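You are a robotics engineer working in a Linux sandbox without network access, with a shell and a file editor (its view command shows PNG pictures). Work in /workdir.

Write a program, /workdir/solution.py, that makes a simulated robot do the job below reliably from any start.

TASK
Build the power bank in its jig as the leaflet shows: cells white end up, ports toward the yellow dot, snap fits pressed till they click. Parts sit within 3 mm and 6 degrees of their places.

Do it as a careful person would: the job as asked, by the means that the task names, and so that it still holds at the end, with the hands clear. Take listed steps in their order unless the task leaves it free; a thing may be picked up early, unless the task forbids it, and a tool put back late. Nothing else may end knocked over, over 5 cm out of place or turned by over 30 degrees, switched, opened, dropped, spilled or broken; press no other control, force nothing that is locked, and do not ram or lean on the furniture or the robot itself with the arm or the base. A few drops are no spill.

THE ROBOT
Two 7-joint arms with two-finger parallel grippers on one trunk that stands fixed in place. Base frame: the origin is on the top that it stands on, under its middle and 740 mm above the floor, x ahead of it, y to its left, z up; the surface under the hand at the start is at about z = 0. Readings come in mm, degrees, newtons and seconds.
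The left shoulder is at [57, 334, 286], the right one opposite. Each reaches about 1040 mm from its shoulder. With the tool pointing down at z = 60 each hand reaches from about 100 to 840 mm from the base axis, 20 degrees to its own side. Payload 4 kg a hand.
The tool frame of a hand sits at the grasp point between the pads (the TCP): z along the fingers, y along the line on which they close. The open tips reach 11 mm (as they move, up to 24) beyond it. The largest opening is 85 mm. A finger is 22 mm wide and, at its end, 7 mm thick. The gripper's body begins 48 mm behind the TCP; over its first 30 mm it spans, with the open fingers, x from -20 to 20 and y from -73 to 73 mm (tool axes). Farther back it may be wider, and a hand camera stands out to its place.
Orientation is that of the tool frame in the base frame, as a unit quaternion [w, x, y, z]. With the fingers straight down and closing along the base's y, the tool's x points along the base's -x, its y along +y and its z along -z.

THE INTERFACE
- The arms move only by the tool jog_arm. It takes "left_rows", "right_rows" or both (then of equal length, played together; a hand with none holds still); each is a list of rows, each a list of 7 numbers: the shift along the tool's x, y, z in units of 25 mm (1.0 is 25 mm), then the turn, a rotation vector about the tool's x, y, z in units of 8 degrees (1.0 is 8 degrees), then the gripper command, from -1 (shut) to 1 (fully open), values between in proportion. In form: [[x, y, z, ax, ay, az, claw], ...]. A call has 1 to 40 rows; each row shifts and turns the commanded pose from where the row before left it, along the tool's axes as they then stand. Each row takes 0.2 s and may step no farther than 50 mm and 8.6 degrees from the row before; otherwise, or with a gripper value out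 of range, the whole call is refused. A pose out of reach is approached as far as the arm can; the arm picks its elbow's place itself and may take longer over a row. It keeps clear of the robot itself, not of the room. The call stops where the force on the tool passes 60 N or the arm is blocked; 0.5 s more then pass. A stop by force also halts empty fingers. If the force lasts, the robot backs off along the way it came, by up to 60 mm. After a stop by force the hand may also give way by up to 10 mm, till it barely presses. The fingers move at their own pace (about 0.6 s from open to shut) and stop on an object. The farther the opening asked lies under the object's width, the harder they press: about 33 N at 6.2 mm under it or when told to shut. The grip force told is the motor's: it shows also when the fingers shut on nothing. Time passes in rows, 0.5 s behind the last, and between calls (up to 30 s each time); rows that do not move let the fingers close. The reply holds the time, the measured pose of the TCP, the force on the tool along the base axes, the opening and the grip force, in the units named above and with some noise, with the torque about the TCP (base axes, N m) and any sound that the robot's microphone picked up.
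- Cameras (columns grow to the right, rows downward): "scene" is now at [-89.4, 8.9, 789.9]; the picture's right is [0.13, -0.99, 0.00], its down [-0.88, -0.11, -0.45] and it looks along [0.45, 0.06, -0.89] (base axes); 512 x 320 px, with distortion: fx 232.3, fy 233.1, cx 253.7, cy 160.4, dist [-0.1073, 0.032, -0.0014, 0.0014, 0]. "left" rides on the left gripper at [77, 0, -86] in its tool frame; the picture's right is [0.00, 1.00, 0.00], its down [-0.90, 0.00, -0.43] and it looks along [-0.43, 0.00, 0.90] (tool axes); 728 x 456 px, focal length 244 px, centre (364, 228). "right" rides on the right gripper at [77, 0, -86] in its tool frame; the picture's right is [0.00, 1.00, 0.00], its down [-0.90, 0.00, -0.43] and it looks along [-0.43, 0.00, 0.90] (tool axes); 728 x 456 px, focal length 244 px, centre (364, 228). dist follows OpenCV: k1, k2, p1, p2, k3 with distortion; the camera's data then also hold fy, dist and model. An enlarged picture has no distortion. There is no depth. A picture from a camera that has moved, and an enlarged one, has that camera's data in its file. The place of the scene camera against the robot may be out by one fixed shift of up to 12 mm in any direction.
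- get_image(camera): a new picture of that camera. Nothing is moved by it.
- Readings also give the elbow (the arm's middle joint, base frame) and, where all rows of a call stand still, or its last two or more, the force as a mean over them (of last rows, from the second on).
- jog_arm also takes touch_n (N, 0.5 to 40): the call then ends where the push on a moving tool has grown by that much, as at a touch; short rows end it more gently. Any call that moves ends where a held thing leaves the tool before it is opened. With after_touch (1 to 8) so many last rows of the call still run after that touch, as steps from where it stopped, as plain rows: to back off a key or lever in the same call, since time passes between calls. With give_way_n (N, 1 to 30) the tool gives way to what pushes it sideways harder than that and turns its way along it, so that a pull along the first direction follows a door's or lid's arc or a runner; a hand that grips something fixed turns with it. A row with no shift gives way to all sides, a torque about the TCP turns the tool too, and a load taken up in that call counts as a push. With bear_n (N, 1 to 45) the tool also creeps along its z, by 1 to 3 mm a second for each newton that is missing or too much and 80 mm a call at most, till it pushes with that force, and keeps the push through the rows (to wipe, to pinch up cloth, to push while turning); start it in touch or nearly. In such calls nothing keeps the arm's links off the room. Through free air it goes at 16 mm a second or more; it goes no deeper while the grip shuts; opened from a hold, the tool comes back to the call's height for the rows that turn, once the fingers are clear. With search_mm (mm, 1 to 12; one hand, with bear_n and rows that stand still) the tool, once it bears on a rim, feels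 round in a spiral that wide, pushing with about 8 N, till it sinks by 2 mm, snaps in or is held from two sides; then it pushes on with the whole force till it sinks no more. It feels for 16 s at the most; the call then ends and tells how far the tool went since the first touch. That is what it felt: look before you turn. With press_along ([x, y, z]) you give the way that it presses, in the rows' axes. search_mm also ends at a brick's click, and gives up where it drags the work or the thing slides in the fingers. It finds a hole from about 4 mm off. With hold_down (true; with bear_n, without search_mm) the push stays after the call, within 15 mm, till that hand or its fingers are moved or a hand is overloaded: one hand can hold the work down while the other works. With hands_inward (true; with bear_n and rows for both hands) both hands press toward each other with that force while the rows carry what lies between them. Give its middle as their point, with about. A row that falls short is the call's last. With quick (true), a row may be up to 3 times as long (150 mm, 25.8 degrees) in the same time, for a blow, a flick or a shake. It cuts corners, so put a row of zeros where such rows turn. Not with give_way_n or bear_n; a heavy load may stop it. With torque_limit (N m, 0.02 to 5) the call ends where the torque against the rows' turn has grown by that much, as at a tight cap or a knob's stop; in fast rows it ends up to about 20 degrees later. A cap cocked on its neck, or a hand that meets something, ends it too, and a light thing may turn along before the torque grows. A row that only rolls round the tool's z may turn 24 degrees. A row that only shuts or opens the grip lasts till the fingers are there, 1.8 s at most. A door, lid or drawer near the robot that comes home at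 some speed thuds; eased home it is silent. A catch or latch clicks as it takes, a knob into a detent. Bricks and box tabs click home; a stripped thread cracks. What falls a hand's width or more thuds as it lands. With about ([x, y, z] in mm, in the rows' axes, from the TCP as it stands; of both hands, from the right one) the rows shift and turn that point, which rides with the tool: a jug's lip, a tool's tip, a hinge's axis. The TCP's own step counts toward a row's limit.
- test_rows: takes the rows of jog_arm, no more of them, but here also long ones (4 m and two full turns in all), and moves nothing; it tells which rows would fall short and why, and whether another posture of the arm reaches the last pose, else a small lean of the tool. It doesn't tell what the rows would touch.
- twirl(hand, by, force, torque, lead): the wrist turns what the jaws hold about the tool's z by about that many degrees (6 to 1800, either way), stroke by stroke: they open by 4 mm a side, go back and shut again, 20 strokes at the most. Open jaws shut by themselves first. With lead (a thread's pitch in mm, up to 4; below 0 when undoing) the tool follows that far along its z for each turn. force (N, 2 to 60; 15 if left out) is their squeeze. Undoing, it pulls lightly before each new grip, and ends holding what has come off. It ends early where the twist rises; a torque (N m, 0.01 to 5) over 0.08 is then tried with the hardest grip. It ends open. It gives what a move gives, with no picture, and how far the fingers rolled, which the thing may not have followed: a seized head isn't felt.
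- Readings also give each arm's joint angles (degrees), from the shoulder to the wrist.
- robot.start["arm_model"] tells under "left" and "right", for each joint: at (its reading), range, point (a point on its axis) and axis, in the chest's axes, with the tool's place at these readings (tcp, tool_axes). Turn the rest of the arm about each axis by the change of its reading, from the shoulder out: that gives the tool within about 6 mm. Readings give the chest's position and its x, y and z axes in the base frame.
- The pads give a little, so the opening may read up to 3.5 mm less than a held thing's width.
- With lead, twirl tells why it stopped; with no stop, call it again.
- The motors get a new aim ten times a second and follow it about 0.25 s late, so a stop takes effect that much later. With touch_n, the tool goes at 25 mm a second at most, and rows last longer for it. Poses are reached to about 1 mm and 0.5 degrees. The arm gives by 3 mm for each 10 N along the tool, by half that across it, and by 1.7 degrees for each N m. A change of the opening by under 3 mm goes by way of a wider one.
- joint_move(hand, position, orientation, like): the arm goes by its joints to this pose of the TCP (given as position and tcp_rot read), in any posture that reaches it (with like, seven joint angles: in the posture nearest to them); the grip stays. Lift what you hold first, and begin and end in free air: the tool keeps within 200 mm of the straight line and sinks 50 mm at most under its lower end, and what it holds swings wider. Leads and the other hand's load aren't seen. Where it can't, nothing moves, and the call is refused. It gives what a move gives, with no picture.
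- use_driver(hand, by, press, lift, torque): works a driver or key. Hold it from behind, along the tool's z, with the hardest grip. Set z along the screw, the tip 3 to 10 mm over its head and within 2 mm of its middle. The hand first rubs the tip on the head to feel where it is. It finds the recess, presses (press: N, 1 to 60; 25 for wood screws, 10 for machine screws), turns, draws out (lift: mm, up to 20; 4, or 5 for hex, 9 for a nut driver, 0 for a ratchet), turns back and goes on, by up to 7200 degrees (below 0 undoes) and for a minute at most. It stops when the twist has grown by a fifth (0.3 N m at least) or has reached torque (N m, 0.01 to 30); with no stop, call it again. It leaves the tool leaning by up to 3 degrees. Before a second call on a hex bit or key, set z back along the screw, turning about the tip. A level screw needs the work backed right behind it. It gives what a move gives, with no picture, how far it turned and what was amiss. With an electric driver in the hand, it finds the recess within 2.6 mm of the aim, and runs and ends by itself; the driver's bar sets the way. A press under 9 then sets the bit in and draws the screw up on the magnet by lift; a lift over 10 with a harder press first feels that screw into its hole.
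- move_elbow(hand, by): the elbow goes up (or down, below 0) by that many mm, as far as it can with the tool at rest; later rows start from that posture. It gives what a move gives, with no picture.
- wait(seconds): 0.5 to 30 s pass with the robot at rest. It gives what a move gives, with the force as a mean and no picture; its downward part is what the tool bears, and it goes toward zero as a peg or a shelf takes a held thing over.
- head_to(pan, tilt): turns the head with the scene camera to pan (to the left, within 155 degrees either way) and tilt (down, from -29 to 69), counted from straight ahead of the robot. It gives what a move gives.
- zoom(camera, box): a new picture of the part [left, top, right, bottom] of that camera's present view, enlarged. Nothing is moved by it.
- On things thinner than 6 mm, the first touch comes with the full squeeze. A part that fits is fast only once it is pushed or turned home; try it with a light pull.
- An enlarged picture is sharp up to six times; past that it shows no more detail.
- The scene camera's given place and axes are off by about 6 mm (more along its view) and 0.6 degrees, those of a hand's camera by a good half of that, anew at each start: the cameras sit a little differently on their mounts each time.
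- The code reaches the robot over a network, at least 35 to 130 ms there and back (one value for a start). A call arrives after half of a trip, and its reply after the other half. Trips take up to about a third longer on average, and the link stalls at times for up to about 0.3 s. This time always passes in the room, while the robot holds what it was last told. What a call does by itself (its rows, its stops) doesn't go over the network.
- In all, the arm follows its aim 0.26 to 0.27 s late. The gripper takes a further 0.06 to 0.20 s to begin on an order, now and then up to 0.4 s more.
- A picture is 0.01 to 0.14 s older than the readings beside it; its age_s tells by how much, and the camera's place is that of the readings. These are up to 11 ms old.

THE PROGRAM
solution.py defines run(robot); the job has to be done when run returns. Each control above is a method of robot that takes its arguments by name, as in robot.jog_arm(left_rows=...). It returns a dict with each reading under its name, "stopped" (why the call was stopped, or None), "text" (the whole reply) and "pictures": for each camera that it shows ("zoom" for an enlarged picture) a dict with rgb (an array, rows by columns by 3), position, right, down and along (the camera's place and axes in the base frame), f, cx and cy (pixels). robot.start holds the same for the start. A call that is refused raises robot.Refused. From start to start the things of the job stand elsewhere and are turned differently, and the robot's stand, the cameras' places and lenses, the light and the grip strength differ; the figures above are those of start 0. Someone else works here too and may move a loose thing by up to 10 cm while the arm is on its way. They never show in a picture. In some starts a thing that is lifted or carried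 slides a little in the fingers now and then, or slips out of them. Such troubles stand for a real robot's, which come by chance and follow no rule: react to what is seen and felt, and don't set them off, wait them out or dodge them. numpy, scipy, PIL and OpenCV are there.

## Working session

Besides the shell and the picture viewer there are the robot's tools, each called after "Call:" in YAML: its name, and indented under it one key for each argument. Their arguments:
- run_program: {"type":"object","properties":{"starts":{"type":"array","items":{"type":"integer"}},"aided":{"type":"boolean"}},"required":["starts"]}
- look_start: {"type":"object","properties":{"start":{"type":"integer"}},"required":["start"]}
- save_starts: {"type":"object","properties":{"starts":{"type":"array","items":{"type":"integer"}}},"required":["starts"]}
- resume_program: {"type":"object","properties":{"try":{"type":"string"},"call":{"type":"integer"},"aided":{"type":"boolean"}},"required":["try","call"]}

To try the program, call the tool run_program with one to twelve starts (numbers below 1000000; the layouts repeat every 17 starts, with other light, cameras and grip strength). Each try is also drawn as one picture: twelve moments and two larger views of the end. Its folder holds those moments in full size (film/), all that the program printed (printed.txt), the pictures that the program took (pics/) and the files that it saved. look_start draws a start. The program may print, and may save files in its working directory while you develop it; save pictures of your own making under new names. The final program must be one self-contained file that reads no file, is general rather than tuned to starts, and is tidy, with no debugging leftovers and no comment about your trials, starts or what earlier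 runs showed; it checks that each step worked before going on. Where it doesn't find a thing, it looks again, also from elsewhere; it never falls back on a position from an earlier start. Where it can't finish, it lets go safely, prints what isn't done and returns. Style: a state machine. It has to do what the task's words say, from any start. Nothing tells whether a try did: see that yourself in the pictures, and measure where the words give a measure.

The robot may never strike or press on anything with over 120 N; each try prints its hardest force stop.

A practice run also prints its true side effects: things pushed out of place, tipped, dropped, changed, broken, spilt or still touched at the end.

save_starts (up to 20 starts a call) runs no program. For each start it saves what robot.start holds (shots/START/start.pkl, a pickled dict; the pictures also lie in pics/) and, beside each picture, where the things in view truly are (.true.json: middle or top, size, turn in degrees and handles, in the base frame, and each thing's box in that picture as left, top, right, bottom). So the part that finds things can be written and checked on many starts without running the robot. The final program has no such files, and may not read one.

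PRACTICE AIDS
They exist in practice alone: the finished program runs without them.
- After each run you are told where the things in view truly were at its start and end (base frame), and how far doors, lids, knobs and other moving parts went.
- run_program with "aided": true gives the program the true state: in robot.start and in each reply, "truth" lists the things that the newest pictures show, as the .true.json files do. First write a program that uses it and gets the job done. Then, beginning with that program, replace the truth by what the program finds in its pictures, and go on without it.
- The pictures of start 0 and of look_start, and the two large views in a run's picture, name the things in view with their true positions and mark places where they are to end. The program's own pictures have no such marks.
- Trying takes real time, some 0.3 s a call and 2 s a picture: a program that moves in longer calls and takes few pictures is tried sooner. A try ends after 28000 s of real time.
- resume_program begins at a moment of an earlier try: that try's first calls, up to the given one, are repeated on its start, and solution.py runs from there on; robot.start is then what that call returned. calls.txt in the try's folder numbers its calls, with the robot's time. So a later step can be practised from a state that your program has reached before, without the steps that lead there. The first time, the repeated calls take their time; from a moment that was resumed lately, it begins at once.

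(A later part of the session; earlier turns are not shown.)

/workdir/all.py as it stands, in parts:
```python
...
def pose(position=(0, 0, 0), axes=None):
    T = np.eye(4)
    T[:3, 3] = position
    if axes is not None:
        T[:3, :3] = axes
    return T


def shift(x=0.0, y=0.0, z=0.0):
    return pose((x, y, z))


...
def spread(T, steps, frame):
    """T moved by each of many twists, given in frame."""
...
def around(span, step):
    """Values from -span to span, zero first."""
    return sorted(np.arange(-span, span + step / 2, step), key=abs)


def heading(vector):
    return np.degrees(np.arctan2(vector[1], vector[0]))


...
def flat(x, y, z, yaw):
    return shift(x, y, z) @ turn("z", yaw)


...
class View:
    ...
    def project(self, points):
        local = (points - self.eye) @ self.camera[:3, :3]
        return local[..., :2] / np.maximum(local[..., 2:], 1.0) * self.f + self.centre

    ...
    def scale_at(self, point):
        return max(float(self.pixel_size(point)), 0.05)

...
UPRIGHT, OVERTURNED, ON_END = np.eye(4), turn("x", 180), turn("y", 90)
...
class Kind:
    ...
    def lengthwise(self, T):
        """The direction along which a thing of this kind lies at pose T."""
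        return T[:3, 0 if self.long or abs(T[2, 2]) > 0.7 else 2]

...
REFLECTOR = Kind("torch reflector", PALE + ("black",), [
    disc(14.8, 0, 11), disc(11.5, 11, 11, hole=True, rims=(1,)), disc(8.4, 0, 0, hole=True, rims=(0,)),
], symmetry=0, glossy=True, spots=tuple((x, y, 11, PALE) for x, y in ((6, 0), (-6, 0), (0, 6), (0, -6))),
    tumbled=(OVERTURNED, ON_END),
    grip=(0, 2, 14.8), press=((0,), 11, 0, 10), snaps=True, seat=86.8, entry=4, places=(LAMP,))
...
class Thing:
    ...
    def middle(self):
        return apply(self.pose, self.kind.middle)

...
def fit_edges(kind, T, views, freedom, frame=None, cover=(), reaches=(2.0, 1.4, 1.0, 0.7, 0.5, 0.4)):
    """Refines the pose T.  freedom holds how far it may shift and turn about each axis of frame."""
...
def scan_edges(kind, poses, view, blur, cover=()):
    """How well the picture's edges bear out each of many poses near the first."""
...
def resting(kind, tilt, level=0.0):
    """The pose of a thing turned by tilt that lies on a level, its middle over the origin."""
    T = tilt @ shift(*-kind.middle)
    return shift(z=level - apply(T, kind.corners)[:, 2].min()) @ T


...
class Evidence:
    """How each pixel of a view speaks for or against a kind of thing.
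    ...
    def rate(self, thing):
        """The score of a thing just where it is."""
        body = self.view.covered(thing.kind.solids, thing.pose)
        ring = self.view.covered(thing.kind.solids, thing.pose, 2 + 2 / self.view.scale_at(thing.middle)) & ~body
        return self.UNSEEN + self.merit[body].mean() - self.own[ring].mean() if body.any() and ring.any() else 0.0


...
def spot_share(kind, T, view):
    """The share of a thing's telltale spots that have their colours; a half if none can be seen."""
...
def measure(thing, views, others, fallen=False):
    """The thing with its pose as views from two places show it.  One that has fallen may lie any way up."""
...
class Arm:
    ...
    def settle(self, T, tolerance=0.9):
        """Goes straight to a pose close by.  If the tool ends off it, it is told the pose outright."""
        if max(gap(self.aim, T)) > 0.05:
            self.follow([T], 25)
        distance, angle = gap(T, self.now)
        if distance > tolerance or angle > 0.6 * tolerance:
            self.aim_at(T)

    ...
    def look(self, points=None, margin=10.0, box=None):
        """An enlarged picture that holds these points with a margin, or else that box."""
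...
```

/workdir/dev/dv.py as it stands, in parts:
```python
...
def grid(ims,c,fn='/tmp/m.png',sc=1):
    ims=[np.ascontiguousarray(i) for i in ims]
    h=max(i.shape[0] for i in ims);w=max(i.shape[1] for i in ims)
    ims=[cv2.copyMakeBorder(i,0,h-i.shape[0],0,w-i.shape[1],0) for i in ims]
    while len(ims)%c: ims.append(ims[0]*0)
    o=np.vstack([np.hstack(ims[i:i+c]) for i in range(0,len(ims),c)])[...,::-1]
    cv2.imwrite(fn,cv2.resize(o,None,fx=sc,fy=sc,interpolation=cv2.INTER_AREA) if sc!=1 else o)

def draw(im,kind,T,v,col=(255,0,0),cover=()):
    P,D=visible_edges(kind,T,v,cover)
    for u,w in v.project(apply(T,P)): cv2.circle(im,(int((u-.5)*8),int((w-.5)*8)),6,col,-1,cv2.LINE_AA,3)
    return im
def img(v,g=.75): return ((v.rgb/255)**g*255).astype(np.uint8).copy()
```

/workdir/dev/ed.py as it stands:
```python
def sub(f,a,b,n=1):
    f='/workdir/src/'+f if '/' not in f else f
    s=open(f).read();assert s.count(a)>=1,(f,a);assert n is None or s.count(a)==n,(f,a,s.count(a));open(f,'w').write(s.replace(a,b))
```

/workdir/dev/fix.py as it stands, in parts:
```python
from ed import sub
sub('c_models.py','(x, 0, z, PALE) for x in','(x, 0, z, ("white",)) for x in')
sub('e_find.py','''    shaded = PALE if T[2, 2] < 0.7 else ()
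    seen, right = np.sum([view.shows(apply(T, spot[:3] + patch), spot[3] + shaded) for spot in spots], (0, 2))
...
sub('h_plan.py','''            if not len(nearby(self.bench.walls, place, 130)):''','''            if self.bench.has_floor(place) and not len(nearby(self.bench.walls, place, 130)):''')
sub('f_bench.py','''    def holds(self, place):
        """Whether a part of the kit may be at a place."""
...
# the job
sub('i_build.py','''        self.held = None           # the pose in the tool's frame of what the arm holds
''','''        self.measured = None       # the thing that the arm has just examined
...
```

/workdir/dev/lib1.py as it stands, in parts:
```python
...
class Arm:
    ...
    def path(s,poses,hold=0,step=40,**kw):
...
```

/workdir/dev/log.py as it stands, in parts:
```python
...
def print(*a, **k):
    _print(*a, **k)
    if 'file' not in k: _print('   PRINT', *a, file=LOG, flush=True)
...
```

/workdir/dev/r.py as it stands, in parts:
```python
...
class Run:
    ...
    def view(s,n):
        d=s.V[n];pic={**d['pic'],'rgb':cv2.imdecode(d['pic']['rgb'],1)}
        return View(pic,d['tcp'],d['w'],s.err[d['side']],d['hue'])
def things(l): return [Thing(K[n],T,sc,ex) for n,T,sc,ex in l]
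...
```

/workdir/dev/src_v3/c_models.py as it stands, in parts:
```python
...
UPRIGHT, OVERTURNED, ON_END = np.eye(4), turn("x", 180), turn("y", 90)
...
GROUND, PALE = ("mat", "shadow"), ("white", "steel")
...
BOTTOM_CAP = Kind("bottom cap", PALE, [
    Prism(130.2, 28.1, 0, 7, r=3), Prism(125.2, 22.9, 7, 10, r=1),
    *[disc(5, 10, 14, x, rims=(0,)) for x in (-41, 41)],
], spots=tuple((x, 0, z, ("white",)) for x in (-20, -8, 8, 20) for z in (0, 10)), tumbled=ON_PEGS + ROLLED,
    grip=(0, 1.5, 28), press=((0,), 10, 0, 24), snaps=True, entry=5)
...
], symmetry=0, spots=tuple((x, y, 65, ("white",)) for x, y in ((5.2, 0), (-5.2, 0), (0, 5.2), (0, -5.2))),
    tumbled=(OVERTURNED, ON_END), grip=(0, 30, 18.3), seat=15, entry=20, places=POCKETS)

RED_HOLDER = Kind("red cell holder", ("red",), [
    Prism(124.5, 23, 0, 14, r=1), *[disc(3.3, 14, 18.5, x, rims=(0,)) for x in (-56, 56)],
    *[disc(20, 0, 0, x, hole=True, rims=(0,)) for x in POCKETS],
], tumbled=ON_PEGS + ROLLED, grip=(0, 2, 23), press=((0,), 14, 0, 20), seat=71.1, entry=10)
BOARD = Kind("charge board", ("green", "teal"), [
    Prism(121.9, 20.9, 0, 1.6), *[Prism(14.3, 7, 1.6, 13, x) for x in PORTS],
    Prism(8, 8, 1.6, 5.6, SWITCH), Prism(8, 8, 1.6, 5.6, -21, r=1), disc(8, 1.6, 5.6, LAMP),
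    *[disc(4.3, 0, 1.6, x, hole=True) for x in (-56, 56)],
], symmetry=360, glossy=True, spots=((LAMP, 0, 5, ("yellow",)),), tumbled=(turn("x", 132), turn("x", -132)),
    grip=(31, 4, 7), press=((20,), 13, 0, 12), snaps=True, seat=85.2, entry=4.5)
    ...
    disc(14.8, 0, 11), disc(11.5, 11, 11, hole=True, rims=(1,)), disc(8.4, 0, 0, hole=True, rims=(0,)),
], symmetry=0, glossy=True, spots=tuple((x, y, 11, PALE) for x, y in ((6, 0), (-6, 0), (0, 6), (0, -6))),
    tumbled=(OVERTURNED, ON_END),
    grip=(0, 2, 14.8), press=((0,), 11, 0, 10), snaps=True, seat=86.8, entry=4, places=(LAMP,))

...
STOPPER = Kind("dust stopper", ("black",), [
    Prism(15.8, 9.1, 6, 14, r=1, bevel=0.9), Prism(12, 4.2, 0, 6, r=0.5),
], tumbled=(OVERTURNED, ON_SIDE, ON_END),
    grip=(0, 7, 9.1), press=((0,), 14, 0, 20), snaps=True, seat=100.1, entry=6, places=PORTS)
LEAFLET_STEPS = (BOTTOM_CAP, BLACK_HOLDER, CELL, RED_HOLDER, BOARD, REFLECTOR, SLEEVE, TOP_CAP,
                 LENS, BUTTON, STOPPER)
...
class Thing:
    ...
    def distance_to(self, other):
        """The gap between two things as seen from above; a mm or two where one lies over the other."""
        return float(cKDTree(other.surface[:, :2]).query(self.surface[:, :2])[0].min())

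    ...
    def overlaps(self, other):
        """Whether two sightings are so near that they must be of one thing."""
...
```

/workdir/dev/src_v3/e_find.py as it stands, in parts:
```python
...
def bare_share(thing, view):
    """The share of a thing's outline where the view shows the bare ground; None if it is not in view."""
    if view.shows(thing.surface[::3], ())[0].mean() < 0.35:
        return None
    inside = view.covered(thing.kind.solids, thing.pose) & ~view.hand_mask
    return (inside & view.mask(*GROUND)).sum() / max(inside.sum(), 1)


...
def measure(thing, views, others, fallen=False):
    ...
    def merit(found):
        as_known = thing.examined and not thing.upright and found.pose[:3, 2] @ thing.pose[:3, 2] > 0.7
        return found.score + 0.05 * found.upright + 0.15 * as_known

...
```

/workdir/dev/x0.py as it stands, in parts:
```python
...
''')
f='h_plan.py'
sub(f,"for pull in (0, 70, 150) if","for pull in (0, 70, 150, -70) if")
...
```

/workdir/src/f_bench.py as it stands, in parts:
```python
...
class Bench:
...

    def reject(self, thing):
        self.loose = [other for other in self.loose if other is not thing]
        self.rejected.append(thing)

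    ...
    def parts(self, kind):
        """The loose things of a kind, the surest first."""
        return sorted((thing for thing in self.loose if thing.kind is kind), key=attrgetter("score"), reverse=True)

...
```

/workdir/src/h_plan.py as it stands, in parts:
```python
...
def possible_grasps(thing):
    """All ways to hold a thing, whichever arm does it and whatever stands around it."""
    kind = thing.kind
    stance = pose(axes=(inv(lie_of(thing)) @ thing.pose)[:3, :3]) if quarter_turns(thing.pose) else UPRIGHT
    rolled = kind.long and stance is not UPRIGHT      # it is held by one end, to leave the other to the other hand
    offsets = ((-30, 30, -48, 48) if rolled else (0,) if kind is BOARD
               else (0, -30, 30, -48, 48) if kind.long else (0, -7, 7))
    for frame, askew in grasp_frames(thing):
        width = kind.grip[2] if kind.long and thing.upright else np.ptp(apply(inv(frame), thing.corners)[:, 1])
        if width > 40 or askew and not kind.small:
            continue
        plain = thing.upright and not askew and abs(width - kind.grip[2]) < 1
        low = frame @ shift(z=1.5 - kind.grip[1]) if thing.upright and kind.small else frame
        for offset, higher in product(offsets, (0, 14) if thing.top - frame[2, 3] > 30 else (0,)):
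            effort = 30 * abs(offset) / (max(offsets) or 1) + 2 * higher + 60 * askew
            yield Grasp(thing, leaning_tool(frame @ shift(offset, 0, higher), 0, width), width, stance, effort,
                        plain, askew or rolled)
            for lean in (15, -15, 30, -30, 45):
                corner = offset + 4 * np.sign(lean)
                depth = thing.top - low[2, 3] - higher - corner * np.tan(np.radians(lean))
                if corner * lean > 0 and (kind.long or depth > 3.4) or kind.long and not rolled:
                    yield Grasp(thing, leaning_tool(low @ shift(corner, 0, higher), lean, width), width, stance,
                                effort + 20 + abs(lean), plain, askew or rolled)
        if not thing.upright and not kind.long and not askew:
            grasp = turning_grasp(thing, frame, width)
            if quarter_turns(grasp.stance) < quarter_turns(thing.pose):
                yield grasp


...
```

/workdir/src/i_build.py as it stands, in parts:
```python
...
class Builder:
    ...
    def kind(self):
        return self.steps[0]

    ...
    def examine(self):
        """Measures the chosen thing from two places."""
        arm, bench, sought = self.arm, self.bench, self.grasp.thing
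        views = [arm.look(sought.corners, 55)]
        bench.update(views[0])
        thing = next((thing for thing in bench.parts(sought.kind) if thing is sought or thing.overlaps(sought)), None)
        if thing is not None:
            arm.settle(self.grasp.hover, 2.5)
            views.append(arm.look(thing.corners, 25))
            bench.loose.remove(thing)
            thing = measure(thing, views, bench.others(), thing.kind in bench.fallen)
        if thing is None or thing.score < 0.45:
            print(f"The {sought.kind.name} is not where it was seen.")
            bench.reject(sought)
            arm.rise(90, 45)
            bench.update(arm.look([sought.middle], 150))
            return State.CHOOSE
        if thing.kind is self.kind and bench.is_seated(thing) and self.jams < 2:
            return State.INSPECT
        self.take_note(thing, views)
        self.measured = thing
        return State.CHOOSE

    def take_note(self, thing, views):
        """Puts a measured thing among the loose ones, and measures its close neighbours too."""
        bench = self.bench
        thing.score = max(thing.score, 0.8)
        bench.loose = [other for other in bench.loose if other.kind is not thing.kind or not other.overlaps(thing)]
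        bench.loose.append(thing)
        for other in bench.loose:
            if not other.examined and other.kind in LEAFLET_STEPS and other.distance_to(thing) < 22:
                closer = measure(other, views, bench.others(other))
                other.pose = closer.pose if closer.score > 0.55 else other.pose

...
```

View /tmp/m.png

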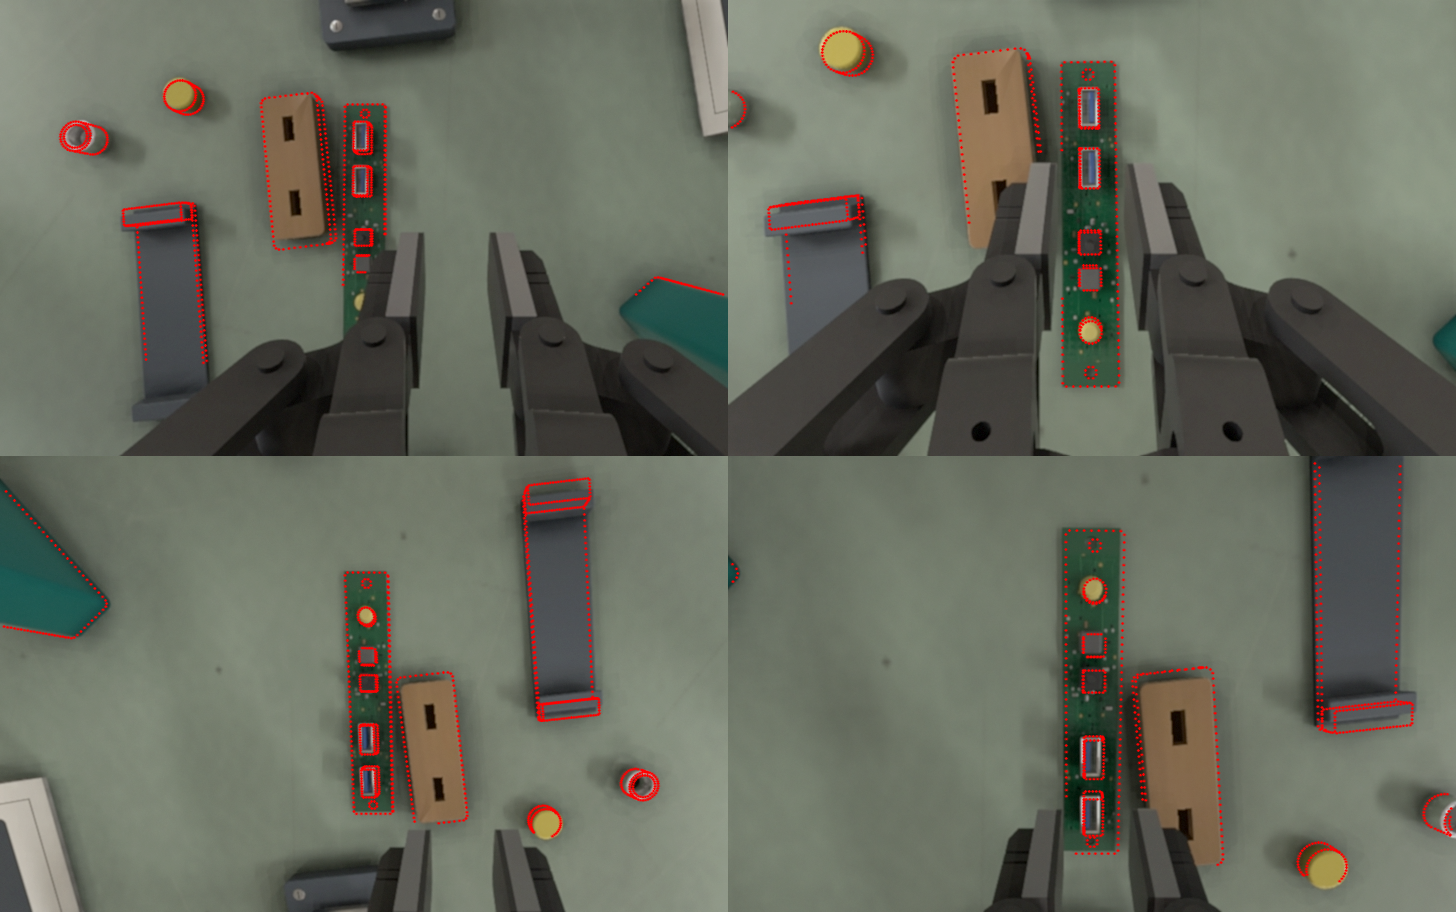

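```bash
cd /workdir/dev; rm -rf src_v4; cp -r ../src src_v4; cat > x.py <<'E'
from ed import sub
sub('h_plan.py','''    offsets = ((-30, 30, -48, 48) if rolled else (0,) if kind is BOARD
               else (0, -30, 30, -48, 48) if kind.long else (0, -7, 7))''','''    offsets = ((-30, 30, -48, 48) if rolled else (0, -11, 11) if kind is BOARD
               else (0, -30, 30, -48, 48) if kind.long else (0, -7, 7))''')
sub('h_plan.py','''        for offset, higher in product(offsets, (0, 14) if thing.top - frame[2, 3] > 30 else (0,)):
            effort = 30 * abs(offset) / (max(offsets) or 1) + 2 * higher + 60 * askew
''','''        flank = thing.top - frame[2, 3] - 4.5 * (kind in (BOTTOM_CAP, RED_HOLDER))      # their pegs give no hold
        for offset, higher in product(offsets, (0, min(flank - 4.5, 14)) if flank > 6.5 else (0,)):
            effort = 30 * abs(offset) / max(offsets) + 110 * higher / flank + 60 * askew
''')
sub('c_models.py','''spots=tuple((x, y, 11, PALE) for x, y in ((6, 0), (-6, 0), (0, 6), (0, -6))),
    tumbled=(OVERTURNED, ON_END),
''','''tumbled=(OVERTURNED, ON_END),
    spots=tuple((x, y, z, PALE) for x, y in ((6, 0), (-6, 0), (0, 6), (0, -6)) for z in (0, 11)),
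''')
sub('e_find.py','''        return found.score + 0.05 * found.upright + 0.15 * as_known''','''        return found.score + (0.05 if fallen or kind is STOPPER else 0.2) * found.upright + 0.15 * as_known''')
sub('i_build.py','''other.kind in LEAFLET_STEPS and other.distance_to(thing) < 22''','''other.distance_to(thing) < 22''')
sub('i_build.py','''        thing = next((thing for thing in bench.parts(sought.kind) if thing is sought or thing.overlaps(sought)), None)
        if thing is not None:
            arm.settle(self.grasp.hover, 2.5)
            views.append(arm.look(thing.corners, 25))
            bench.loose.remove(thing)
''','''        faint = sought if sought.kind.glossy and (bare_share(sought, views[0]) or 0) < 0.6 else None
        thing = next((thing for thing in bench.parts(sought.kind) if thing is sought or thing.overlaps(sought)), faint)
        if thing is not None:
            arm.settle(self.grasp.hover, 2.5)
            views.append(arm.look(thing.corners, 25))
            bench.forget(thing)
''')
sub('f_bench.py','''    def reject(self, thing):
        self.loose = [other for other in self.loose if other is not thing]
''','''    def forget(self, thing):
        self.loose = [other for other in self.loose if other is not thing]

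    def reject(self, thing):
        self.forget(thing)
''')
E
python3 x.py; cd ..; dev/lg.sh 023_start62 "EXERCISE..'torch reflector" 90 200
```

```text
EXERCISE ('torch reflector', (40, 60))
CHOOSE torch reflector@10 t=285
 #149 289.4 r j n=16 [ 438.6 -343.9 126.3] w 26.2 F [ 0. 0.3 -0.8] ('E', [229.0, -324.0, 672.0], [5.0, 24.0, 10.0, 115.0, -6.0, 42.0, -37.0])
 grasp right torch reflector [ 470.8 -313.6 5.5] lvl 0.0 s 0.85 tool [ 470.76 -313.59 26.4 ] yaw -225 lean -0 open 27 w 14.8 detours 0 cost 6
EXAMINE torch reflector@10 t=289
 #152 292.1 r j n=3 [ 472.1 -314. 74.4] w 26.2 F [ 0.3 -0.2 0.1] 
 measure case 17 torch reflector [ 470.8 -313.6 5.5] lvl 0.0 s 0.85 -> torch reflector [ 470.9 -313.3 5.5] lvl 0.0 s 0.69 0.6s TRUE [471.0, -312.0, 6.0] yaw -150.0 tilt 0
CHOOSE torch reflector@10 t=293
 grasp right torch reflector [ 470.9 -313.3 5.5] lvl 0.0 s 0.80 tool [ 470.88 -313.26 26.4 ] yaw -225 lean -0 open 27 w 14.8 detours 0 cost -31
TAKE torch reflector@10 t=293
 #155 295.2 r j n=1 [ 471.8 -314.2 74.8] w 26.2 F [ 0.3 -0.3 -0.1] 
 #156 296.2 r j n=2 [ 470.9 -315.3 41.7] w 26.2 F [-0.6 0.6 -0.5] 
 #157 297.1 r joint n=0 [ 470.4 -312.6 42.7] w 26.2 F [-0.4 0.7 0.3] 
 #158 298.9 r j n=6 {'t': 5} [ 471.5 -312. 27.7] w 26.2 F [-0.3 0. -0.4] 
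 #159 300.3 r j n=2 [ 471.4 -312. 27.8] w 14.1 F [0. 0.4 0.7] 
 #160 301.5 r j n=3 {'t': 8} [ 471.7 -313.4 40.8] w 14.1 F [0.4 0.1 0.2] 
DEV DROP torch reflector (40, 60) deg 60
 #162 306.8 r j n=14 [ 540. -474.8 67. ] w 14.1 F [ 0.5 -0.1 0.4] ('E', [188.0, -706.0, 430.0], [-70.0, 70.0, -42.0, 87.0, -20.0, 55.0, 45.0])
 #163 308.7 r move_ n=0 [ 539.6 -474.3 66.6] w 14.1 F [ 1. -0.3 0.4] ('E', [268.0, -639.0, 485.0], [-55.0, 62.0, -14.0, 88.0, -47.0, 66.0, 65.0])
 #164 310.3 r j n=4 [ 539.6 -474.4 66.5] w 35.0 F [-0.9 -0.5 0.8] 
 #165 311.5 r j n=3 [ 539.1 -475.2 91.9] w 35.0 F [-0.1 -0.4 0.1] 
 #166 312.9 r j n=2 [ 539.2 -475.2 91.9] w 0.0 F [-0.3 -0.6 0.2] 
 PRINT CARRY: DEV drop
 #167 314.3 r j n=2 [ 539.2 -475.2 91.8] w 23.8 F [0.1 0.7 0.6] 
 #168 315.7 r j n=4 [ 540.5 -474.2 132.2] w 23.8 F [-0.7 0.5 -0.4] 
SEARCH torch reflector@10 t=316
 #170 318.8 r j n=11 [ 489. -492.1 201.4] w 23.8 F [-0.3 -0.4 0. ] ('E', [229.0, -409.0, 665.0], [-23.0, 26.0, -3.0, 93.0, 1.0, 61.0, 50.0])
 update 1.0s 
 + torch reflector [ 544.2 -491. 5.5] lvl 0.0 s 0.76 TRUE [544.0, -490.0, 7.0] yaw -160.0 tilt 90 
CHOOSE torch reflector@10 t=320
 #174 323.3 r j n=6 [ 546.4 -537.8 125.9] w 27.0 F [-0.8 0.8 1. ] 
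 #175 324.1 r joint n=0 [ 544.7 -535.6 125.6] w 27.0 F [-0.6 0.3 0.4] 
 grasp right torch reflector [ 544.2 -491. 5.5] lvl 0.0 s 0.76 tool [ 544.17 -490.98 26.4 ] yaw -180 lean -0 open 27 w 14.8 detours 0 cost -0
EXAMINE torch reflector@10 t=324
 update 1.0s 
 - torch reflector [ 544.2 -491. 5.5] lvl 0.0 s 0.70
 PRINT The torch reflector is not where it was seen.
 #178 328.1 r j n=2 [ 543.4 -535.2 214.5] w 27.0 F [-0.1 -0.5 0.6] 
 update 1.8s 
 + torch reflector [ 542.7 -489.9 5.5] lvl 0.0 s 0.77 TRUE [544.0, -490.0, 7.0] yaw -160.0 tilt 90 
CHOOSE torch reflector@10 t=329
 #182 334.5 r j n=6 [ 525. -530.9 126.4] w 27.0 F [ 0.2 0.3 -0.2] 
 grasp right torch reflector [ 542.7 -489.9 5.5] lvl 0.0 s 0.77 tool [ 542.74 -489.89 26.4 ] yaw -202 lean -0 open 27 w 14.8 detours 0 cost 1
EXAMINE torch reflector@10 t=334
 - torch reflector [ 542.7 -489.9 5.5] lvl 0.0 s 0.70
 PRINT The torch reflector is not where it was seen.
 #185 337.8 r j n=3 [ 525.7 -530.5 215.5] w 27.0 F [-1. 0. -0.6] 
CHOOSE torch reflector@10 t=339
 #189 346.9 r j n=21 [506.4 12.5 127.1] w 27.0 F [ 0.7 -0.4 -0.4] ('E', [320.0, -189.0, 584.0], [30.0, 44.0, -15.0, 76.0, 12.0, 61.0, 22.0])
 grasp right torch reflector [463.2 23.6 5.5] lvl 0.0 s 0.82 tool [465.89 30.08 26.4 ] yaw -112 lean -0 open 27 w 14.8 detours 0 cost 1265
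EXAMINE torch reflector@10 t=347
 #192 349.8 r j n=3 [463.9 29.3 75. ] w 27.0 F [ 0.5 -0.7 -0.8] 
 measure case 24 torch reflector [463.2 23.6 5.5] lvl 0.0 s 0.82 -> torch reflector [464.5 24.9 5.5] yaw 0.0 tilt 180.0 lvl 0.0 s 0.15 0.5s TRUE [544.0, -490.0, 7.0] yaw -160.0 tilt 90
 PRINT The torch reflector is not where it was seen.
 #195 352.6 r j n=3 [464.5 31.7 164.8] w 27.0 F [-1.1 -0.6 -0.2] 
 update 3.1s 
 + cell [405.8 168.6 9.1] yaw 108.0 tilt 90.0 lvl 0.0 s 0.54 
 - torch reflector [463.2 23.6 5.5] lvl 0.0 s 0.82
CHOOSE torch reflector@10 t=354
SEARCH torch reflector@10 t=354
 #199 360.4 r j n=13 [ 334.2 -238.9 201.2] w 27.0 F [ 0.6 -0.2 0. ] ('E', [107.0, -336.0, 704.0], [-1.0, 7.0, -22.0, 122.0, 3.0, 52.0, 68.0])
CHOOSE torch reflector@10 t=362
SEARCH torch reflector@10 t=362
 #203 364.2 r j n=6 [ 425.2 -240.9 201.3] w 27.0 F [ 0.3 0.1 -0.7] 
CHOOSE torch reflector@10 t=365
SEARCH torch reflector@10 t=365
 #207 371.0 r j n=20 [ 479.6 -456.8 309.6] w 27.0 F [-1. -0.1 -0.3] ('E', [188.0, -366.0, 687.0], [-14.0, 18.0, 4.0, 84.0, -1.0, 78.0, 18.0])
 update 11.5s 
CHOOSE torch reflector@10 t=372
SEARCH torch reflector@10 t=372
 #211 386.1 r j n=20 [ 315.8 -641. 342.6] w 27.0 F [-0.8 -0.1 -0.3] ('E', [114.0, -404.0, 698.0], [-50.0, 13.0, 1.0, 85.0, -0.0, 82.0, 141.0])
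 #212 386.9 r joint n=0 [ 314.5 -640.1 340.3] w 27.0 F [ 0.5 -0.3 0.6] 
 #214 392.2 l j n=22 [ 225.6 -239.5 290.4] w 27.2 F [-0.2 0.7 -0.7] ('E', [180.0, 69.0, 594.0], [66.0, 43.0, -20.0, 48.0, 14.0, 91.0, 39.0])
 update 1.7s 
 + dust stopper [ 271.5 -450.8 7. ] yaw 12.0 s 0.89
 + dust stopper [ 316.5 -393. 7. ] yaw 136.0 s 0.80 
 - dust stopper [ 270.5 -452.5 7. ] yaw 28.0 s 0.72
 - dust stopper [ 315.9 -393.2 7. ] yaw 88.0 s 0.70
CHOOSE torch reflector@10 t=393
SEARCH torch reflector@10 t=393
 #218 400.1 l j n=22 [457. 299.7 338.5] w 27.2 F [ 0.4 -0.2 0.7] ('E', [149.0, 330.0, 696.0], [3.0, 12.0, -1.0, 87.0, 0.0, 81.0, 86.0])
 #220 404.1 r j n=15 [ 522.7 -333.7 291.6] w 27.0 F [ 0.9 0.2 -0.1] ('E', [222.0, -379.0, 670.0], [-15.0, 24.0, -22.0, 81.0, 9.0, 77.0, 143.0])
 #221 404.9 r joint n=0 [ 520.4 -334.8 290. ] w 27.0 F [ 0. 0.3 -0.3] 
 update 5.5s 
CHOOSE torch reflector@10 t=406
SEARCH torch reflector@10 t=406
 #225 415.5 r j n=15 [248.4 -74.6 291.3] w 27.0 F [ 0.1 1.3 -1. ] ('E', [90.0, -328.0, 706.0], [17.0, 5.0, -39.0, 106.0, 3.0, 71.0, 93.0])
 #226 416.3 r joint n=0 [250.7 -75.3 290. ] w 27.0 F [-0.3 -1.2 0.3] 
CHOOSE torch reflector@10 t=417
SEARCH torch reflector@10 t=417
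```

```bash
cd /workdir/dev; cat > x.py <<'E'
from r import *
def th(t): return '%s %s yaw %.1f tilt %.1f lvl %.1f s %.2f' % (t.kind.name, t.middle.round(1), heading(t.kind.lengthwise(t.pose)), np.degrees(np.arccos(np.clip(t.pose[2, 2], -1, 1))), t.level, t.score)
R=Run('023_start62')
ns=[n for n,d in enumerate(R.V) if d['state']=='examine' and np.linalg.norm(d['tcp'][:2]-(544,-490))<70];print(ns)
t=Thing(REFLECTOR,shift(544,-491,0))
for n in ns: print(bare_share(t,R.view(n)))
r=measure(t,[R.view(n) for n in ns[:2]],[],True);print(th(r),r.pose[:3,2])
for f in sorted(glob.glob('/workdir/runs/02[13]*')):
    try: R=Run(os.path.basename(f))
    except Exception as e: continue
    for k,c in enumerate(R.C):
        if c[0]=='measure' and c[2][0][0]=='torch reflector':
            t=things(c[2])[0];vs=[R.view(n) for n in c[1]]
            tr=[x for x in R.V[c[1][-1]].get('truth') or [] if 'reflector' in x['name']]
            print(f[-11:],k,th(things(c[4])[0]),'|',th(measure(t,vs,things(c[3]),False))[16:],'|',th(measure(t,vs,things(c[3]),True))[16:],[(x['centre'],x.get('tilt')) for x in tr])
E
timeout 500 python3 x.py
```

```text
[29, 30, 31, 32, 68, 69, 70, 71, 72, 73, 74, 75]
0.3990450204638472
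0.2274436090225564
0.3823929299796057
0.30223880597014924
0.36265822784810126
0.38731245923026747
0.36316590563165907
0.39398508173305824
0.3133289124668435
0.3716804644661864
0.42813112916783413
0.45825228190932216
torch reflector [ 542.8 -489.5    5.5] yaw 0.0 tilt 0.0 lvl 0.0 s 0.59 [0. 0. 1.]
021_start42 26 torch reflector [463.7 176.3   5.5] yaw 0.0 tilt 0.0 lvl 0.0 s 0.13 | [463.7 176.3   5.5] yaw 0.0 tilt 0.0 lvl 0.0 s 0.13 | [463.7 176.3   5.5] yaw 0.0 tilt 0.0 lvl 0.0 s 0.13 [([327.0, 86.0, 6.0], 0)]
021_start42 43 torch reflector [327.5  86.2   5.5] yaw 0.0 tilt 0.0 lvl 0.0 s 0.68 | [327.5  86.2   5.5] yaw 0.0 tilt 0.0 lvl 0.0 s 0.68 | [327.5  86.2   5.5] yaw 0.0 tilt 0.0 lvl 0.0 s 0.68 [([327.0, 86.0, 6.0], 0)]
021_start46 41 torch reflector [158.1 -87.2   5.5] yaw 0.0 tilt 0.0 lvl 0.0 s 0.65 | [158.1 -87.2   5.5] yaw 0.0 tilt 0.0 lvl 0.0 s 0.65 | [158.1 -87.2   5.5] yaw 0.0 tilt 0.0 lvl 0.0 s 0.65 [([158.0, -88.0, 6.0], 0)]
021_start47 42 torch reflector [ 502.7 -136.3    5.5] yaw 0.0 tilt 0.0 lvl 0.0 s 0.67 | [ 502.7 -136.3    5.5] yaw 0.0 tilt 0.0 lvl 0.0 s 0.67 | [ 502.7 -136.3    5.5] yaw 0.0 tilt 0.0 lvl 0.0 s 0.67 [([502.0, -136.0, 6.0], 0)]
021_start47 43 torch reflector [364.8  93.9 102.5] yaw 177.6 tilt 90.0 lvl 95.1 s 0.28 | [380.   93.5 111. ] yaw 89.9 tilt 0.0 lvl 105.5 s 0.15 | [364.8  93.9 102.5] yaw 177.6 tilt 90.0 lvl 95.1 s 0.28 [([436.0, 76.0, 6.0], 0)]
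021_start47 46 torch reflector [436.7  75.5   5.5] yaw 0.0 tilt 0.0 lvl 0.0 s 0.67 | [436.7  75.5   5.5] yaw 0.0 tilt 0.0 lvl 0.0 s 0.67 | [436.7  75.5   5.5] yaw 0.0 tilt 0.0 lvl 0.0 s 0.67 [([436.0, 76.0, 6.0], 0)]
021_start48 40 torch reflector [ 443.5 -208.1    5.5] yaw 0.0 tilt 0.0 lvl 0.0 s 0.61 | [ 443.5 -208.1    5.5] yaw 0.0 tilt 0.0 lvl 0.0 s 0.61 | [ 443.5 -208.1    5.5] yaw 0.0 tilt 0.0 lvl 0.0 s 0.61 [([443.0, -208.0, 6.0], 0)]
021_start49 44 torch reflector [186.4  23.6   5.5] yaw 0.0 tilt 0.0 lvl 0.0 s 0.69 | [186.4  23.6   5.5] yaw 0.0 tilt 0.0 lvl 0.0 s 0.69 | [186.4  23.6   5.5] yaw 0.0 tilt 0.0 lvl 0.0 s 0.69 [([186.0, 24.0, 6.0], 0)]
021_start50 47 torch reflector [519.6 531.    9.4] yaw 0.3 tilt 90.0 lvl 2.0 s 0.51 | [518.7 531.8   5.5] yaw 0.0 tilt 0.0 lvl 0.0 s 0.31 | [519.6 531.    9.4] yaw 0.3 tilt 90.0 lvl 2.0 s 0.51 [([457.0, 36.0, 6.0], 0)]
023_start53 72 torch reflector [ 705.1 -194.4    5.5] yaw 0.0 tilt 0.0 lvl 0.0 s 0.23 | [ 705.1 -194.4    5.5] yaw 0.0 tilt 0.0 lvl 0.0 s 0.23 | [ 703.6 -202.3    7.4] yaw -10.7 tilt 90.0 lvl 0.0 s 0.31 []
023_start53 82 torch reflector [ 67.7 -88.    5.5] yaw 0.0 tilt 0.0 lvl 0.0 s 0.63 | [ 67.7 -88.    5.5] yaw 0.0 tilt 0.0 lvl 0.0 s 0.63 | [ 67.7 -88.    5.5] yaw 0.0 tilt 0.0 lvl 0.0 s 0.63 [([68.0, -88.0, 6.0], 0)]
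023_start54 44 torch reflector [462.5  58.4   5.5] yaw 0.0 tilt 0.0 lvl 0.0 s 0.69 | [462.5  58.4   5.5] yaw 0.0 tilt 0.0 lvl 0.0 s 0.69 | [462.5  58.4   5.5] yaw 0.0 tilt 0.0 lvl 0.0 s 0.69 [([462.0, 59.0, 6.0], 0)]
023_start54 46 torch reflector [462.6  59.5   5.5] yaw 0.0 tilt 0.0 lvl 0.0 s 0.74 | [462.6  59.5   5.5] yaw 0.0 tilt 0.0 lvl 0.0 s 0.74 | [462.6  59.5   5.5] yaw 0.0 tilt 0.0 lvl 0.0 s 0.74 [([462.0, 59.0, 6.0], 0)]
023_start54 48 torch reflector [464.1 -74.4   7.4] yaw 90.2 tilt 90.0 lvl 0.0 s 0.34 | [464.2 -70.9   5.5] yaw 0.0 tilt 0.0 lvl 0.0 s 0.44 | [464.2 -70.9   5.5] yaw 0.0 tilt 0.0 lvl 0.0 s 0.44 [([464.0, -73.0, 7.0], 90)]
023_start54 51 torch reflector [465.  -72.7   7.4] yaw 100.0 tilt 90.0 lvl 0.0 s 0.54 | [465.3 -73.    5.5] yaw 0.0 tilt 0.0 lvl 0.0 s 0.40 | [464.9 -72.6   7.4] yaw -79.4 tilt 90.0 lvl 0.0 s 0.54 [([464.0, -73.0, 7.0], 90)]
023_start54 53 torch reflector [464.1 -72.6   7.4] yaw 94.1 tilt 90.0 lvl 0.0 s 0.53 | [464.4 -70.9   5.5] yaw 0.0 tilt 0.0 lvl 0.0 s 0.46 | [464.1 -72.6   7.4] yaw 94.1 tilt 90.0 lvl 0.0 s 0.40 [([464.0, -73.0, 7.0], 90)]
023_start54 55 torch reflector [ 489.8 -120.6    5.5] yaw 0.0 tilt 0.0 lvl 0.0 s 0.61 | [ 489.8 -120.6    5.5] yaw 0.0 tilt 0.0 lvl 0.0 s 0.61 | [ 490.  -120.4    5.5] yaw 0.0 tilt 180.0 lvl 0.0 s 0.73 [([490.0, -121.0, 6.0], 180)]
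023_start54 57 torch reflector [378.7  88.7 105.2] yaw 0.0 tilt 0.0 lvl 99.7 s 0.60 | [379.1  90.4 105.2] yaw 0.0 tilt 180.0 lvl 99.7 s 0.84 | [379.1  90.4 105.2] yaw 0.0 tilt 180.0 lvl 99.7 s 0.84 [([379.0, 90.0, 104.0], 180)]
023_start54 58 torch reflector [379.8  91.2 107.3] yaw 89.9 tilt 0.0 lvl 101.8 s 0.71 | [379.8  91.2 107.3] yaw 89.9 tilt 0.0 lvl 101.8 s 0.71 | [379.5  90.4 105.5] yaw 0.0 tilt 180.0 lvl 100.0 s 0.85 [([379.0, 89.0, 104.0], 180)]
023_start54 59 torch reflector [379.1  89.3 104.4] yaw 89.9 tilt 0.0 lvl 98.9 s 0.71 | [379.1  89.3 104.4] yaw 89.9 tilt 0.0 lvl 98.9 s 0.71 | [379.1  89.6 105. ] yaw 0.0 tilt 180.0 lvl 99.5 s 0.84 [([379.0, 89.0, 104.0], 180)]
023_start62 17 torch reflector [ 470.9 -313.3    5.5] yaw 0.0 tilt 0.0 lvl 0.0 s 0.69 | [ 470.9 -313.3    5.5] yaw 0.0 tilt 0.0 lvl 0.0 s 0.69 | [ 470.9 -313.3    5.5] yaw 0.0 tilt 0.0 lvl 0.0 s 0.69 [([471.0, -312.0, 6.0], 0)]
023_start62 24 torch reflector [464.5  24.9   5.5] yaw 0.0 tilt 180.0 lvl 0.0 s 0.15 | [463.2  23.6   5.5] yaw 0.0 tilt 0.0 lvl 0.0 s 0.10 | [455.1  44.    7.4] yaw 144.0 tilt 90.0 lvl 0.0 s 0.15 [([544.0, -490.0, 7.0], 90)]
023_start62 64 torch reflector [ 545.2 -491.     5.5] yaw 0.0 tilt 0.0 lvl 0.0 s 0.45 | [ 545.2 -491.     5.5] yaw 0.0 tilt 0.0 lvl 0.0 s 0.45 | [ 545.2 -491.     5.5] yaw 0.0 tilt 0.0 lvl 0.0 s 0.45 [([544.0, -490.0, 7.0], 90)]
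023_start62 67 torch reflector [ 544.1 -489.5    5.5] yaw 0.0 tilt 0.0 lvl 0.0 s 0.36 | [ 544.1 -489.5    5.5] yaw 0.0 tilt 0.0 lvl 0.0 s 0.36 | [ 544.1 -489.5    5.5] yaw 0.0 tilt 0.0 lvl 0.0 s 0.36 [([544.0, -490.0, 7.0], 90)]
```

```bash
cd /workdir/dev; cat > x.py <<'E'
from r import *
import time
def th(t): return '%s yaw %.1f tilt %.1f lvl %.1f s %.2f' % (t.middle.round(1), heading(t.kind.lengthwise(t.pose)), np.degrees(np.arccos(np.clip(t.pose[2, 2], -1, 1))), t.level, t.score)
ims=[]
for name,ks in (('023_start54',(44,48,51,53,55)),('023_start62',(64,67,17)),('021_start50',(47,))):
  R=Run(name)
  for k in ks:
    c=R.C[k];t=things(c[2])[0];vs=[R.view(n) for n in c[1]];kind=t.kind
    tr=[x for x in R.V[c[1][-1]].get('truth') or [] if 'reflector' in x['name']]
    print(name,k,[(x['centre'],x.get('tilt'),x.get('yaw')) for x in tr])
    out=[];t0=time.time()
    ev=Evidence(kind,vs[-1],vs[-1].hand_mask)
    for tilt in (UPRIGHT,*kind.tumbled):
        rest=resting(kind,tilt,0);c2=[]
        for yaw in (np.arange(0,360,15) if abs(tilt[2,2])<.5 else [0]):
            T=flat(*t.middle[:2],0,yaw)@rest
            poses=spread(T,[(x,y,0,0,0,0) for x,y in product(around(6,1),repeat=2)],np.eye(4))
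            m=sum(scan_edges(kind,poses,v,.6) for v in vs);c2.append((m.max(),poses[m.argmax()]))
        for m,T in sorted(c2,key=lambda a:-a[0])[:3]:
            f=fit_edges(kind,T,vs,(3,3,0,0,0,4*(abs(tilt[2,2])<.5)));x=Thing(kind,f.pose,f.support)
            print('   %.2f'%m,th(x),'rate %.2f'%ev.rate(x),'spots',[round(spot_share(kind,f.pose,v),2) for v in vs]);out.append(x)
    best=max(out,key=lambda x:x.score);print('  ',time.time()-t0)
    for v in vs:
        u,w=v.project(best.middle).astype(int);r=int(18/v.scale_at(best.middle))
        im=draw(img(v),kind,best.pose,v)[max(w-r,0):w+r,max(u-r,0):u+r];ims.append(cv2.resize(im,(230,230),interpolation=cv2.INTER_CUBIC))
grid(ims,6)
E
timeout 500 python3 x.py
```

```text
023_start54 44 [([462.0, 59.0, 6.0], 0, 6.0)]
   1.85 [462.5  58.4   5.5] yaw 0.0 tilt 0.0 lvl 0.0 s 0.97 rate 0.66 spots [np.float64(0.7), np.float64(0.7)]
   1.76 [462.5  58.3   5.5] yaw 0.0 tilt 180.0 lvl 0.0 s 0.90 rate 0.66 spots [np.float64(0.7), np.float64(0.7)]
   1.61 [463.1  58.5   7.4] yaw 60.0 tilt 90.0 lvl 0.0 s 0.75 rate 0.58 spots [np.float64(0.15), np.float64(0.65)]
   1.60 [461.6  58.8   7.4] yaw 44.6 tilt 90.0 lvl 0.0 s 0.65 rate 0.62 spots [np.float64(0.25), 0.5]
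   1.60 [462.1  57.9   7.4] yaw -149.5 tilt 90.0 lvl 0.0 s 0.75 rate 0.62 spots [np.float64(0.4), np.float64(0.45)]
   1.093273639678955
023_start54 48 [([464.0, -73.0, 7.0], 90, 0.0)]
   1.46 [464.1 -70.8   5.5] yaw 0.0 tilt 0.0 lvl 0.0 s 0.70 rate 0.52 spots [np.float64(0.45), np.float64(0.35)]
   1.45 [464.2 -72.9   5.5] yaw 0.0 tilt 180.0 lvl 0.0 s 0.68 rate 0.41 spots [np.float64(0.5), np.float64(0.4)]
   1.56 [464.1 -72.4   7.4] yaw 90.4 tilt 90.0 lvl 0.0 s 0.94 rate 0.48 spots [np.float64(0.05), np.float64(0.1)]
   1.49 [465.8 -71.1   7.4] yaw -177.6 tilt 90.0 lvl 0.0 s 0.70 rate 0.50 spots [np.float64(0.0), 0.5]
   1.49 [466.  -75.4   7.4] yaw -167.7 tilt 90.0 lvl 0.0 s 0.55 rate 0.18 spots [np.float64(0.05), np.float64(0.5)]
   1.3419475555419922
023_start54 51 [([464.0, -73.0, 7.0], 90, 0.0)]
   1.52 [466.1 -72.5   5.5] yaw 0.0 tilt 0.0 lvl 0.0 s 0.58 rate 0.37 spots [np.float64(0.55), np.float64(0.45)]
   1.45 [467.3 -74.8   5.5] yaw 0.0 tilt 180.0 lvl 0.0 s 0.61 rate 0.22 spots [np.float64(0.5), np.float64(0.5)]
   1.63 [464.6 -72.6   7.4] yaw -89.8 tilt 90.0 lvl 0.0 s 0.89 rate 0.60 spots [np.float64(0.6), np.float64(0.6)]
   1.59 [467.2 -72.6   7.4] yaw 91.6 tilt 90.0 lvl 0.0 s 0.80 rate 0.29 spots [np.float64(0.5), np.float64(0.25)]
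   1.53 [465.  -72.7   7.4] yaw -78.8 tilt 90.0 lvl 0.0 s 0.78 rate 0.55 spots [0.5, np.float64(0.55)]
   1.099025011062622
023_start54 53 [([464.0, -73.0, 7.0], 90, 0.0)]
   1.45 [465.3 -70.8   5.5] yaw 0.0 tilt 0.0 lvl 0.0 s 0.63 rate 0.50 spots [np.float64(0.55), np.float64(0.35)]
   1.44 [467.2 -74.2   5.5] yaw 0.0 tilt 180.0 lvl 0.0 s 0.66 rate 0.14 spots [np.float64(0.6), np.float64(0.55)]
   1.52 [465.4 -73.2   7.4] yaw -166.8 tilt 90.0 lvl 0.0 s 0.70 rate 0.43 spots [np.float64(0.4), 0.5]
   1.51 [465.6 -74.9   7.4] yaw 12.1 tilt 90.0 lvl 0.0 s 0.69 rate 0.25 spots [np.float64(0.25), 0.5]
   1.50 [466.2 -72.7   7.4] yaw -90.6 tilt 90.0 lvl 0.0 s 0.73 rate 0.44 spots [np.float64(0.15), np.float64(0.2)]
   1.020650863647461
023_start54 55 [([490.0, -121.0, 6.0], 180, 13.0)]
   1.64 [ 490.  -120.4    5.5] yaw 0.0 tilt 0.0 lvl 0.0 s 0.66 rate 0.51 spots [np.float64(1.0), np.float64(1.0)]
   1.76 [ 490.  -120.4    5.5] yaw 0.0 tilt 180.0 lvl 0.0 s 0.93 rate 0.52 spots [np.float64(1.0), np.float64(1.0)]
   1.54 [ 492.9 -119.5    7.4] yaw 148.7 tilt 90.0 lvl 0.0 s 0.68 rate 0.09 spots [np.float64(0.2), 0.5]
   1.52 [ 491.4 -121.4    7.4] yaw 167.3 tilt 90.0 lvl 0.0 s 0.57 rate 0.41 spots [np.float64(0.25), np.float64(0.25)]
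   1.52 [ 493.4 -118.8    7.4] yaw -32.3 tilt 90.0 lvl 0.0 s 0.65 rate 0.06 spots [np.float64(0.2), 0.5]
   1.1195054054260254
023_start62 64 [([544.0, -490.0, 7.0], 90, -160.0)]
   1.71 [ 544.3 -491.8    5.5] yaw 0.0 tilt 0.0 lvl 0.0 s 0.59 rate 0.50 spots [np.float64(0.6), np.float64(0.57)]
   1.46 [ 544.2 -491.9    5.5] yaw 0.0 tilt 180.0 lvl 0.0 s 0.54 rate 0.50 spots [np.float64(0.6), np.float64(0.57)]
   1.80 [ 544.  -490.     7.4] yaw 109.1 tilt 90.0 lvl 0.0 s 0.94 rate 0.50 spots [np.float64(0.6), np.float64(0.5)]
   1.76 [ 544.  -490.     7.4] yaw -71.3 tilt 90.0 lvl 0.0 s 0.90 rate 0.50 spots [np.float64(0.65), np.float64(0.5)]
   1.76 [ 543.9 -491.     7.4] yaw -148.6 tilt 90.0 lvl 0.0 s 0.49 rate 0.52 spots [np.float64(0.3), 0.5]
   1.200242519378662
023_start62 67 [([544.0, -490.0, 7.0], 90, -160.0)]
   1.64 [ 544.1 -489.5    5.5] yaw 0.0 tilt 0.0 lvl 0.0 s 0.69 rate 0.29 spots [np.float64(0.4), np.float64(0.4)]
   1.58 [ 544.3 -489.9    5.5] yaw 0.0 tilt 180.0 lvl 0.0 s 0.73 rate 0.29 spots [np.float64(0.4), np.float64(0.4)]
   1.67 [ 544.8 -491.2    7.4] yaw 108.6 tilt 90.0 lvl 0.0 s 0.97 rate 0.28 spots [np.float64(0.05), np.float64(0.05)]
   1.63 [ 544.7 -491.1    7.4] yaw -72.1 tilt 90.0 lvl 0.0 s 0.75 rate 0.28 spots [np.float64(0.15), np.float64(0.15)]
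   1.62 [ 544.6 -491.3    7.4] yaw 113.4 tilt 90.0 lvl 0.0 s 0.93 rate 0.28 spots [np.float64(0.1), np.float64(0.05)]
   1.574488878250122
023_start62 17 [([471.0, -312.0, 6.0], 0, -150.0)]
   1.68 [ 470.9 -313.3    5.5] yaw 0.0 tilt 0.0 lvl 0.0 s 0.94 rate 0.52 spots [np.float64(0.9), np.float64(0.8)]
   1.60 [ 470.9 -313.3    5.5] yaw 0.0 tilt 180.0 lvl 0.0 s 0.83 rate 0.51 spots [np.float64(0.9), np.float64(0.8)]
   1.51 [ 471.1 -312.9    7.4] yaw 60.3 tilt 90.0 lvl 0.0 s 0.67 rate 0.47 spots [np.float64(0.25), np.float64(0.7)]
   1.50 [ 472.2 -313.4    7.4] yaw 47.4 tilt 90.0 lvl 0.0 s 0.69 rate 0.26 spots [np.float64(0.4), 0.5]
   1.50 [ 472.  -313.2    7.4] yaw -130.6 tilt 90.0 lvl 0.0 s 0.71 rate 0.30 spots [np.float64(0.4), 0.5]
   1.5140457153320312
021_start50 47 [([457.0, 36.0, 6.0], 0, -99.0)]
   0.89 [518.8 531.8   5.5] yaw 0.0 tilt 0.0 lvl 0.0 s 0.25 rate 0.44 spots [np.float64(0.9), np.float64(0.9)]
   0.80 [518.7 531.8   5.5] yaw 0.0 tilt 180.0 lvl 0.0 s 0.25 rate 0.44 spots [np.float64(0.9), np.float64(0.9)]
   1.42 [519.3 531.2   7.4] yaw 0.6 tilt 90.0 lvl 0.0 s 0.62 rate 0.50 spots [np.float64(0.75), np.float64(0.85)]
   1.37 [519.4 531.5   7.4] yaw 179.3 tilt 90.0 lvl 0.0 s 0.60 rate 0.48 spots [np.float64(0.65), np.float64(0.8)]
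   1.33 [519.  531.8   7.4] yaw 12.1 tilt 90.0 lvl 0.0 s 0.39 rate 0.45 spots [0.5, np.float64(0.7)]
   1.4466769695281982
```

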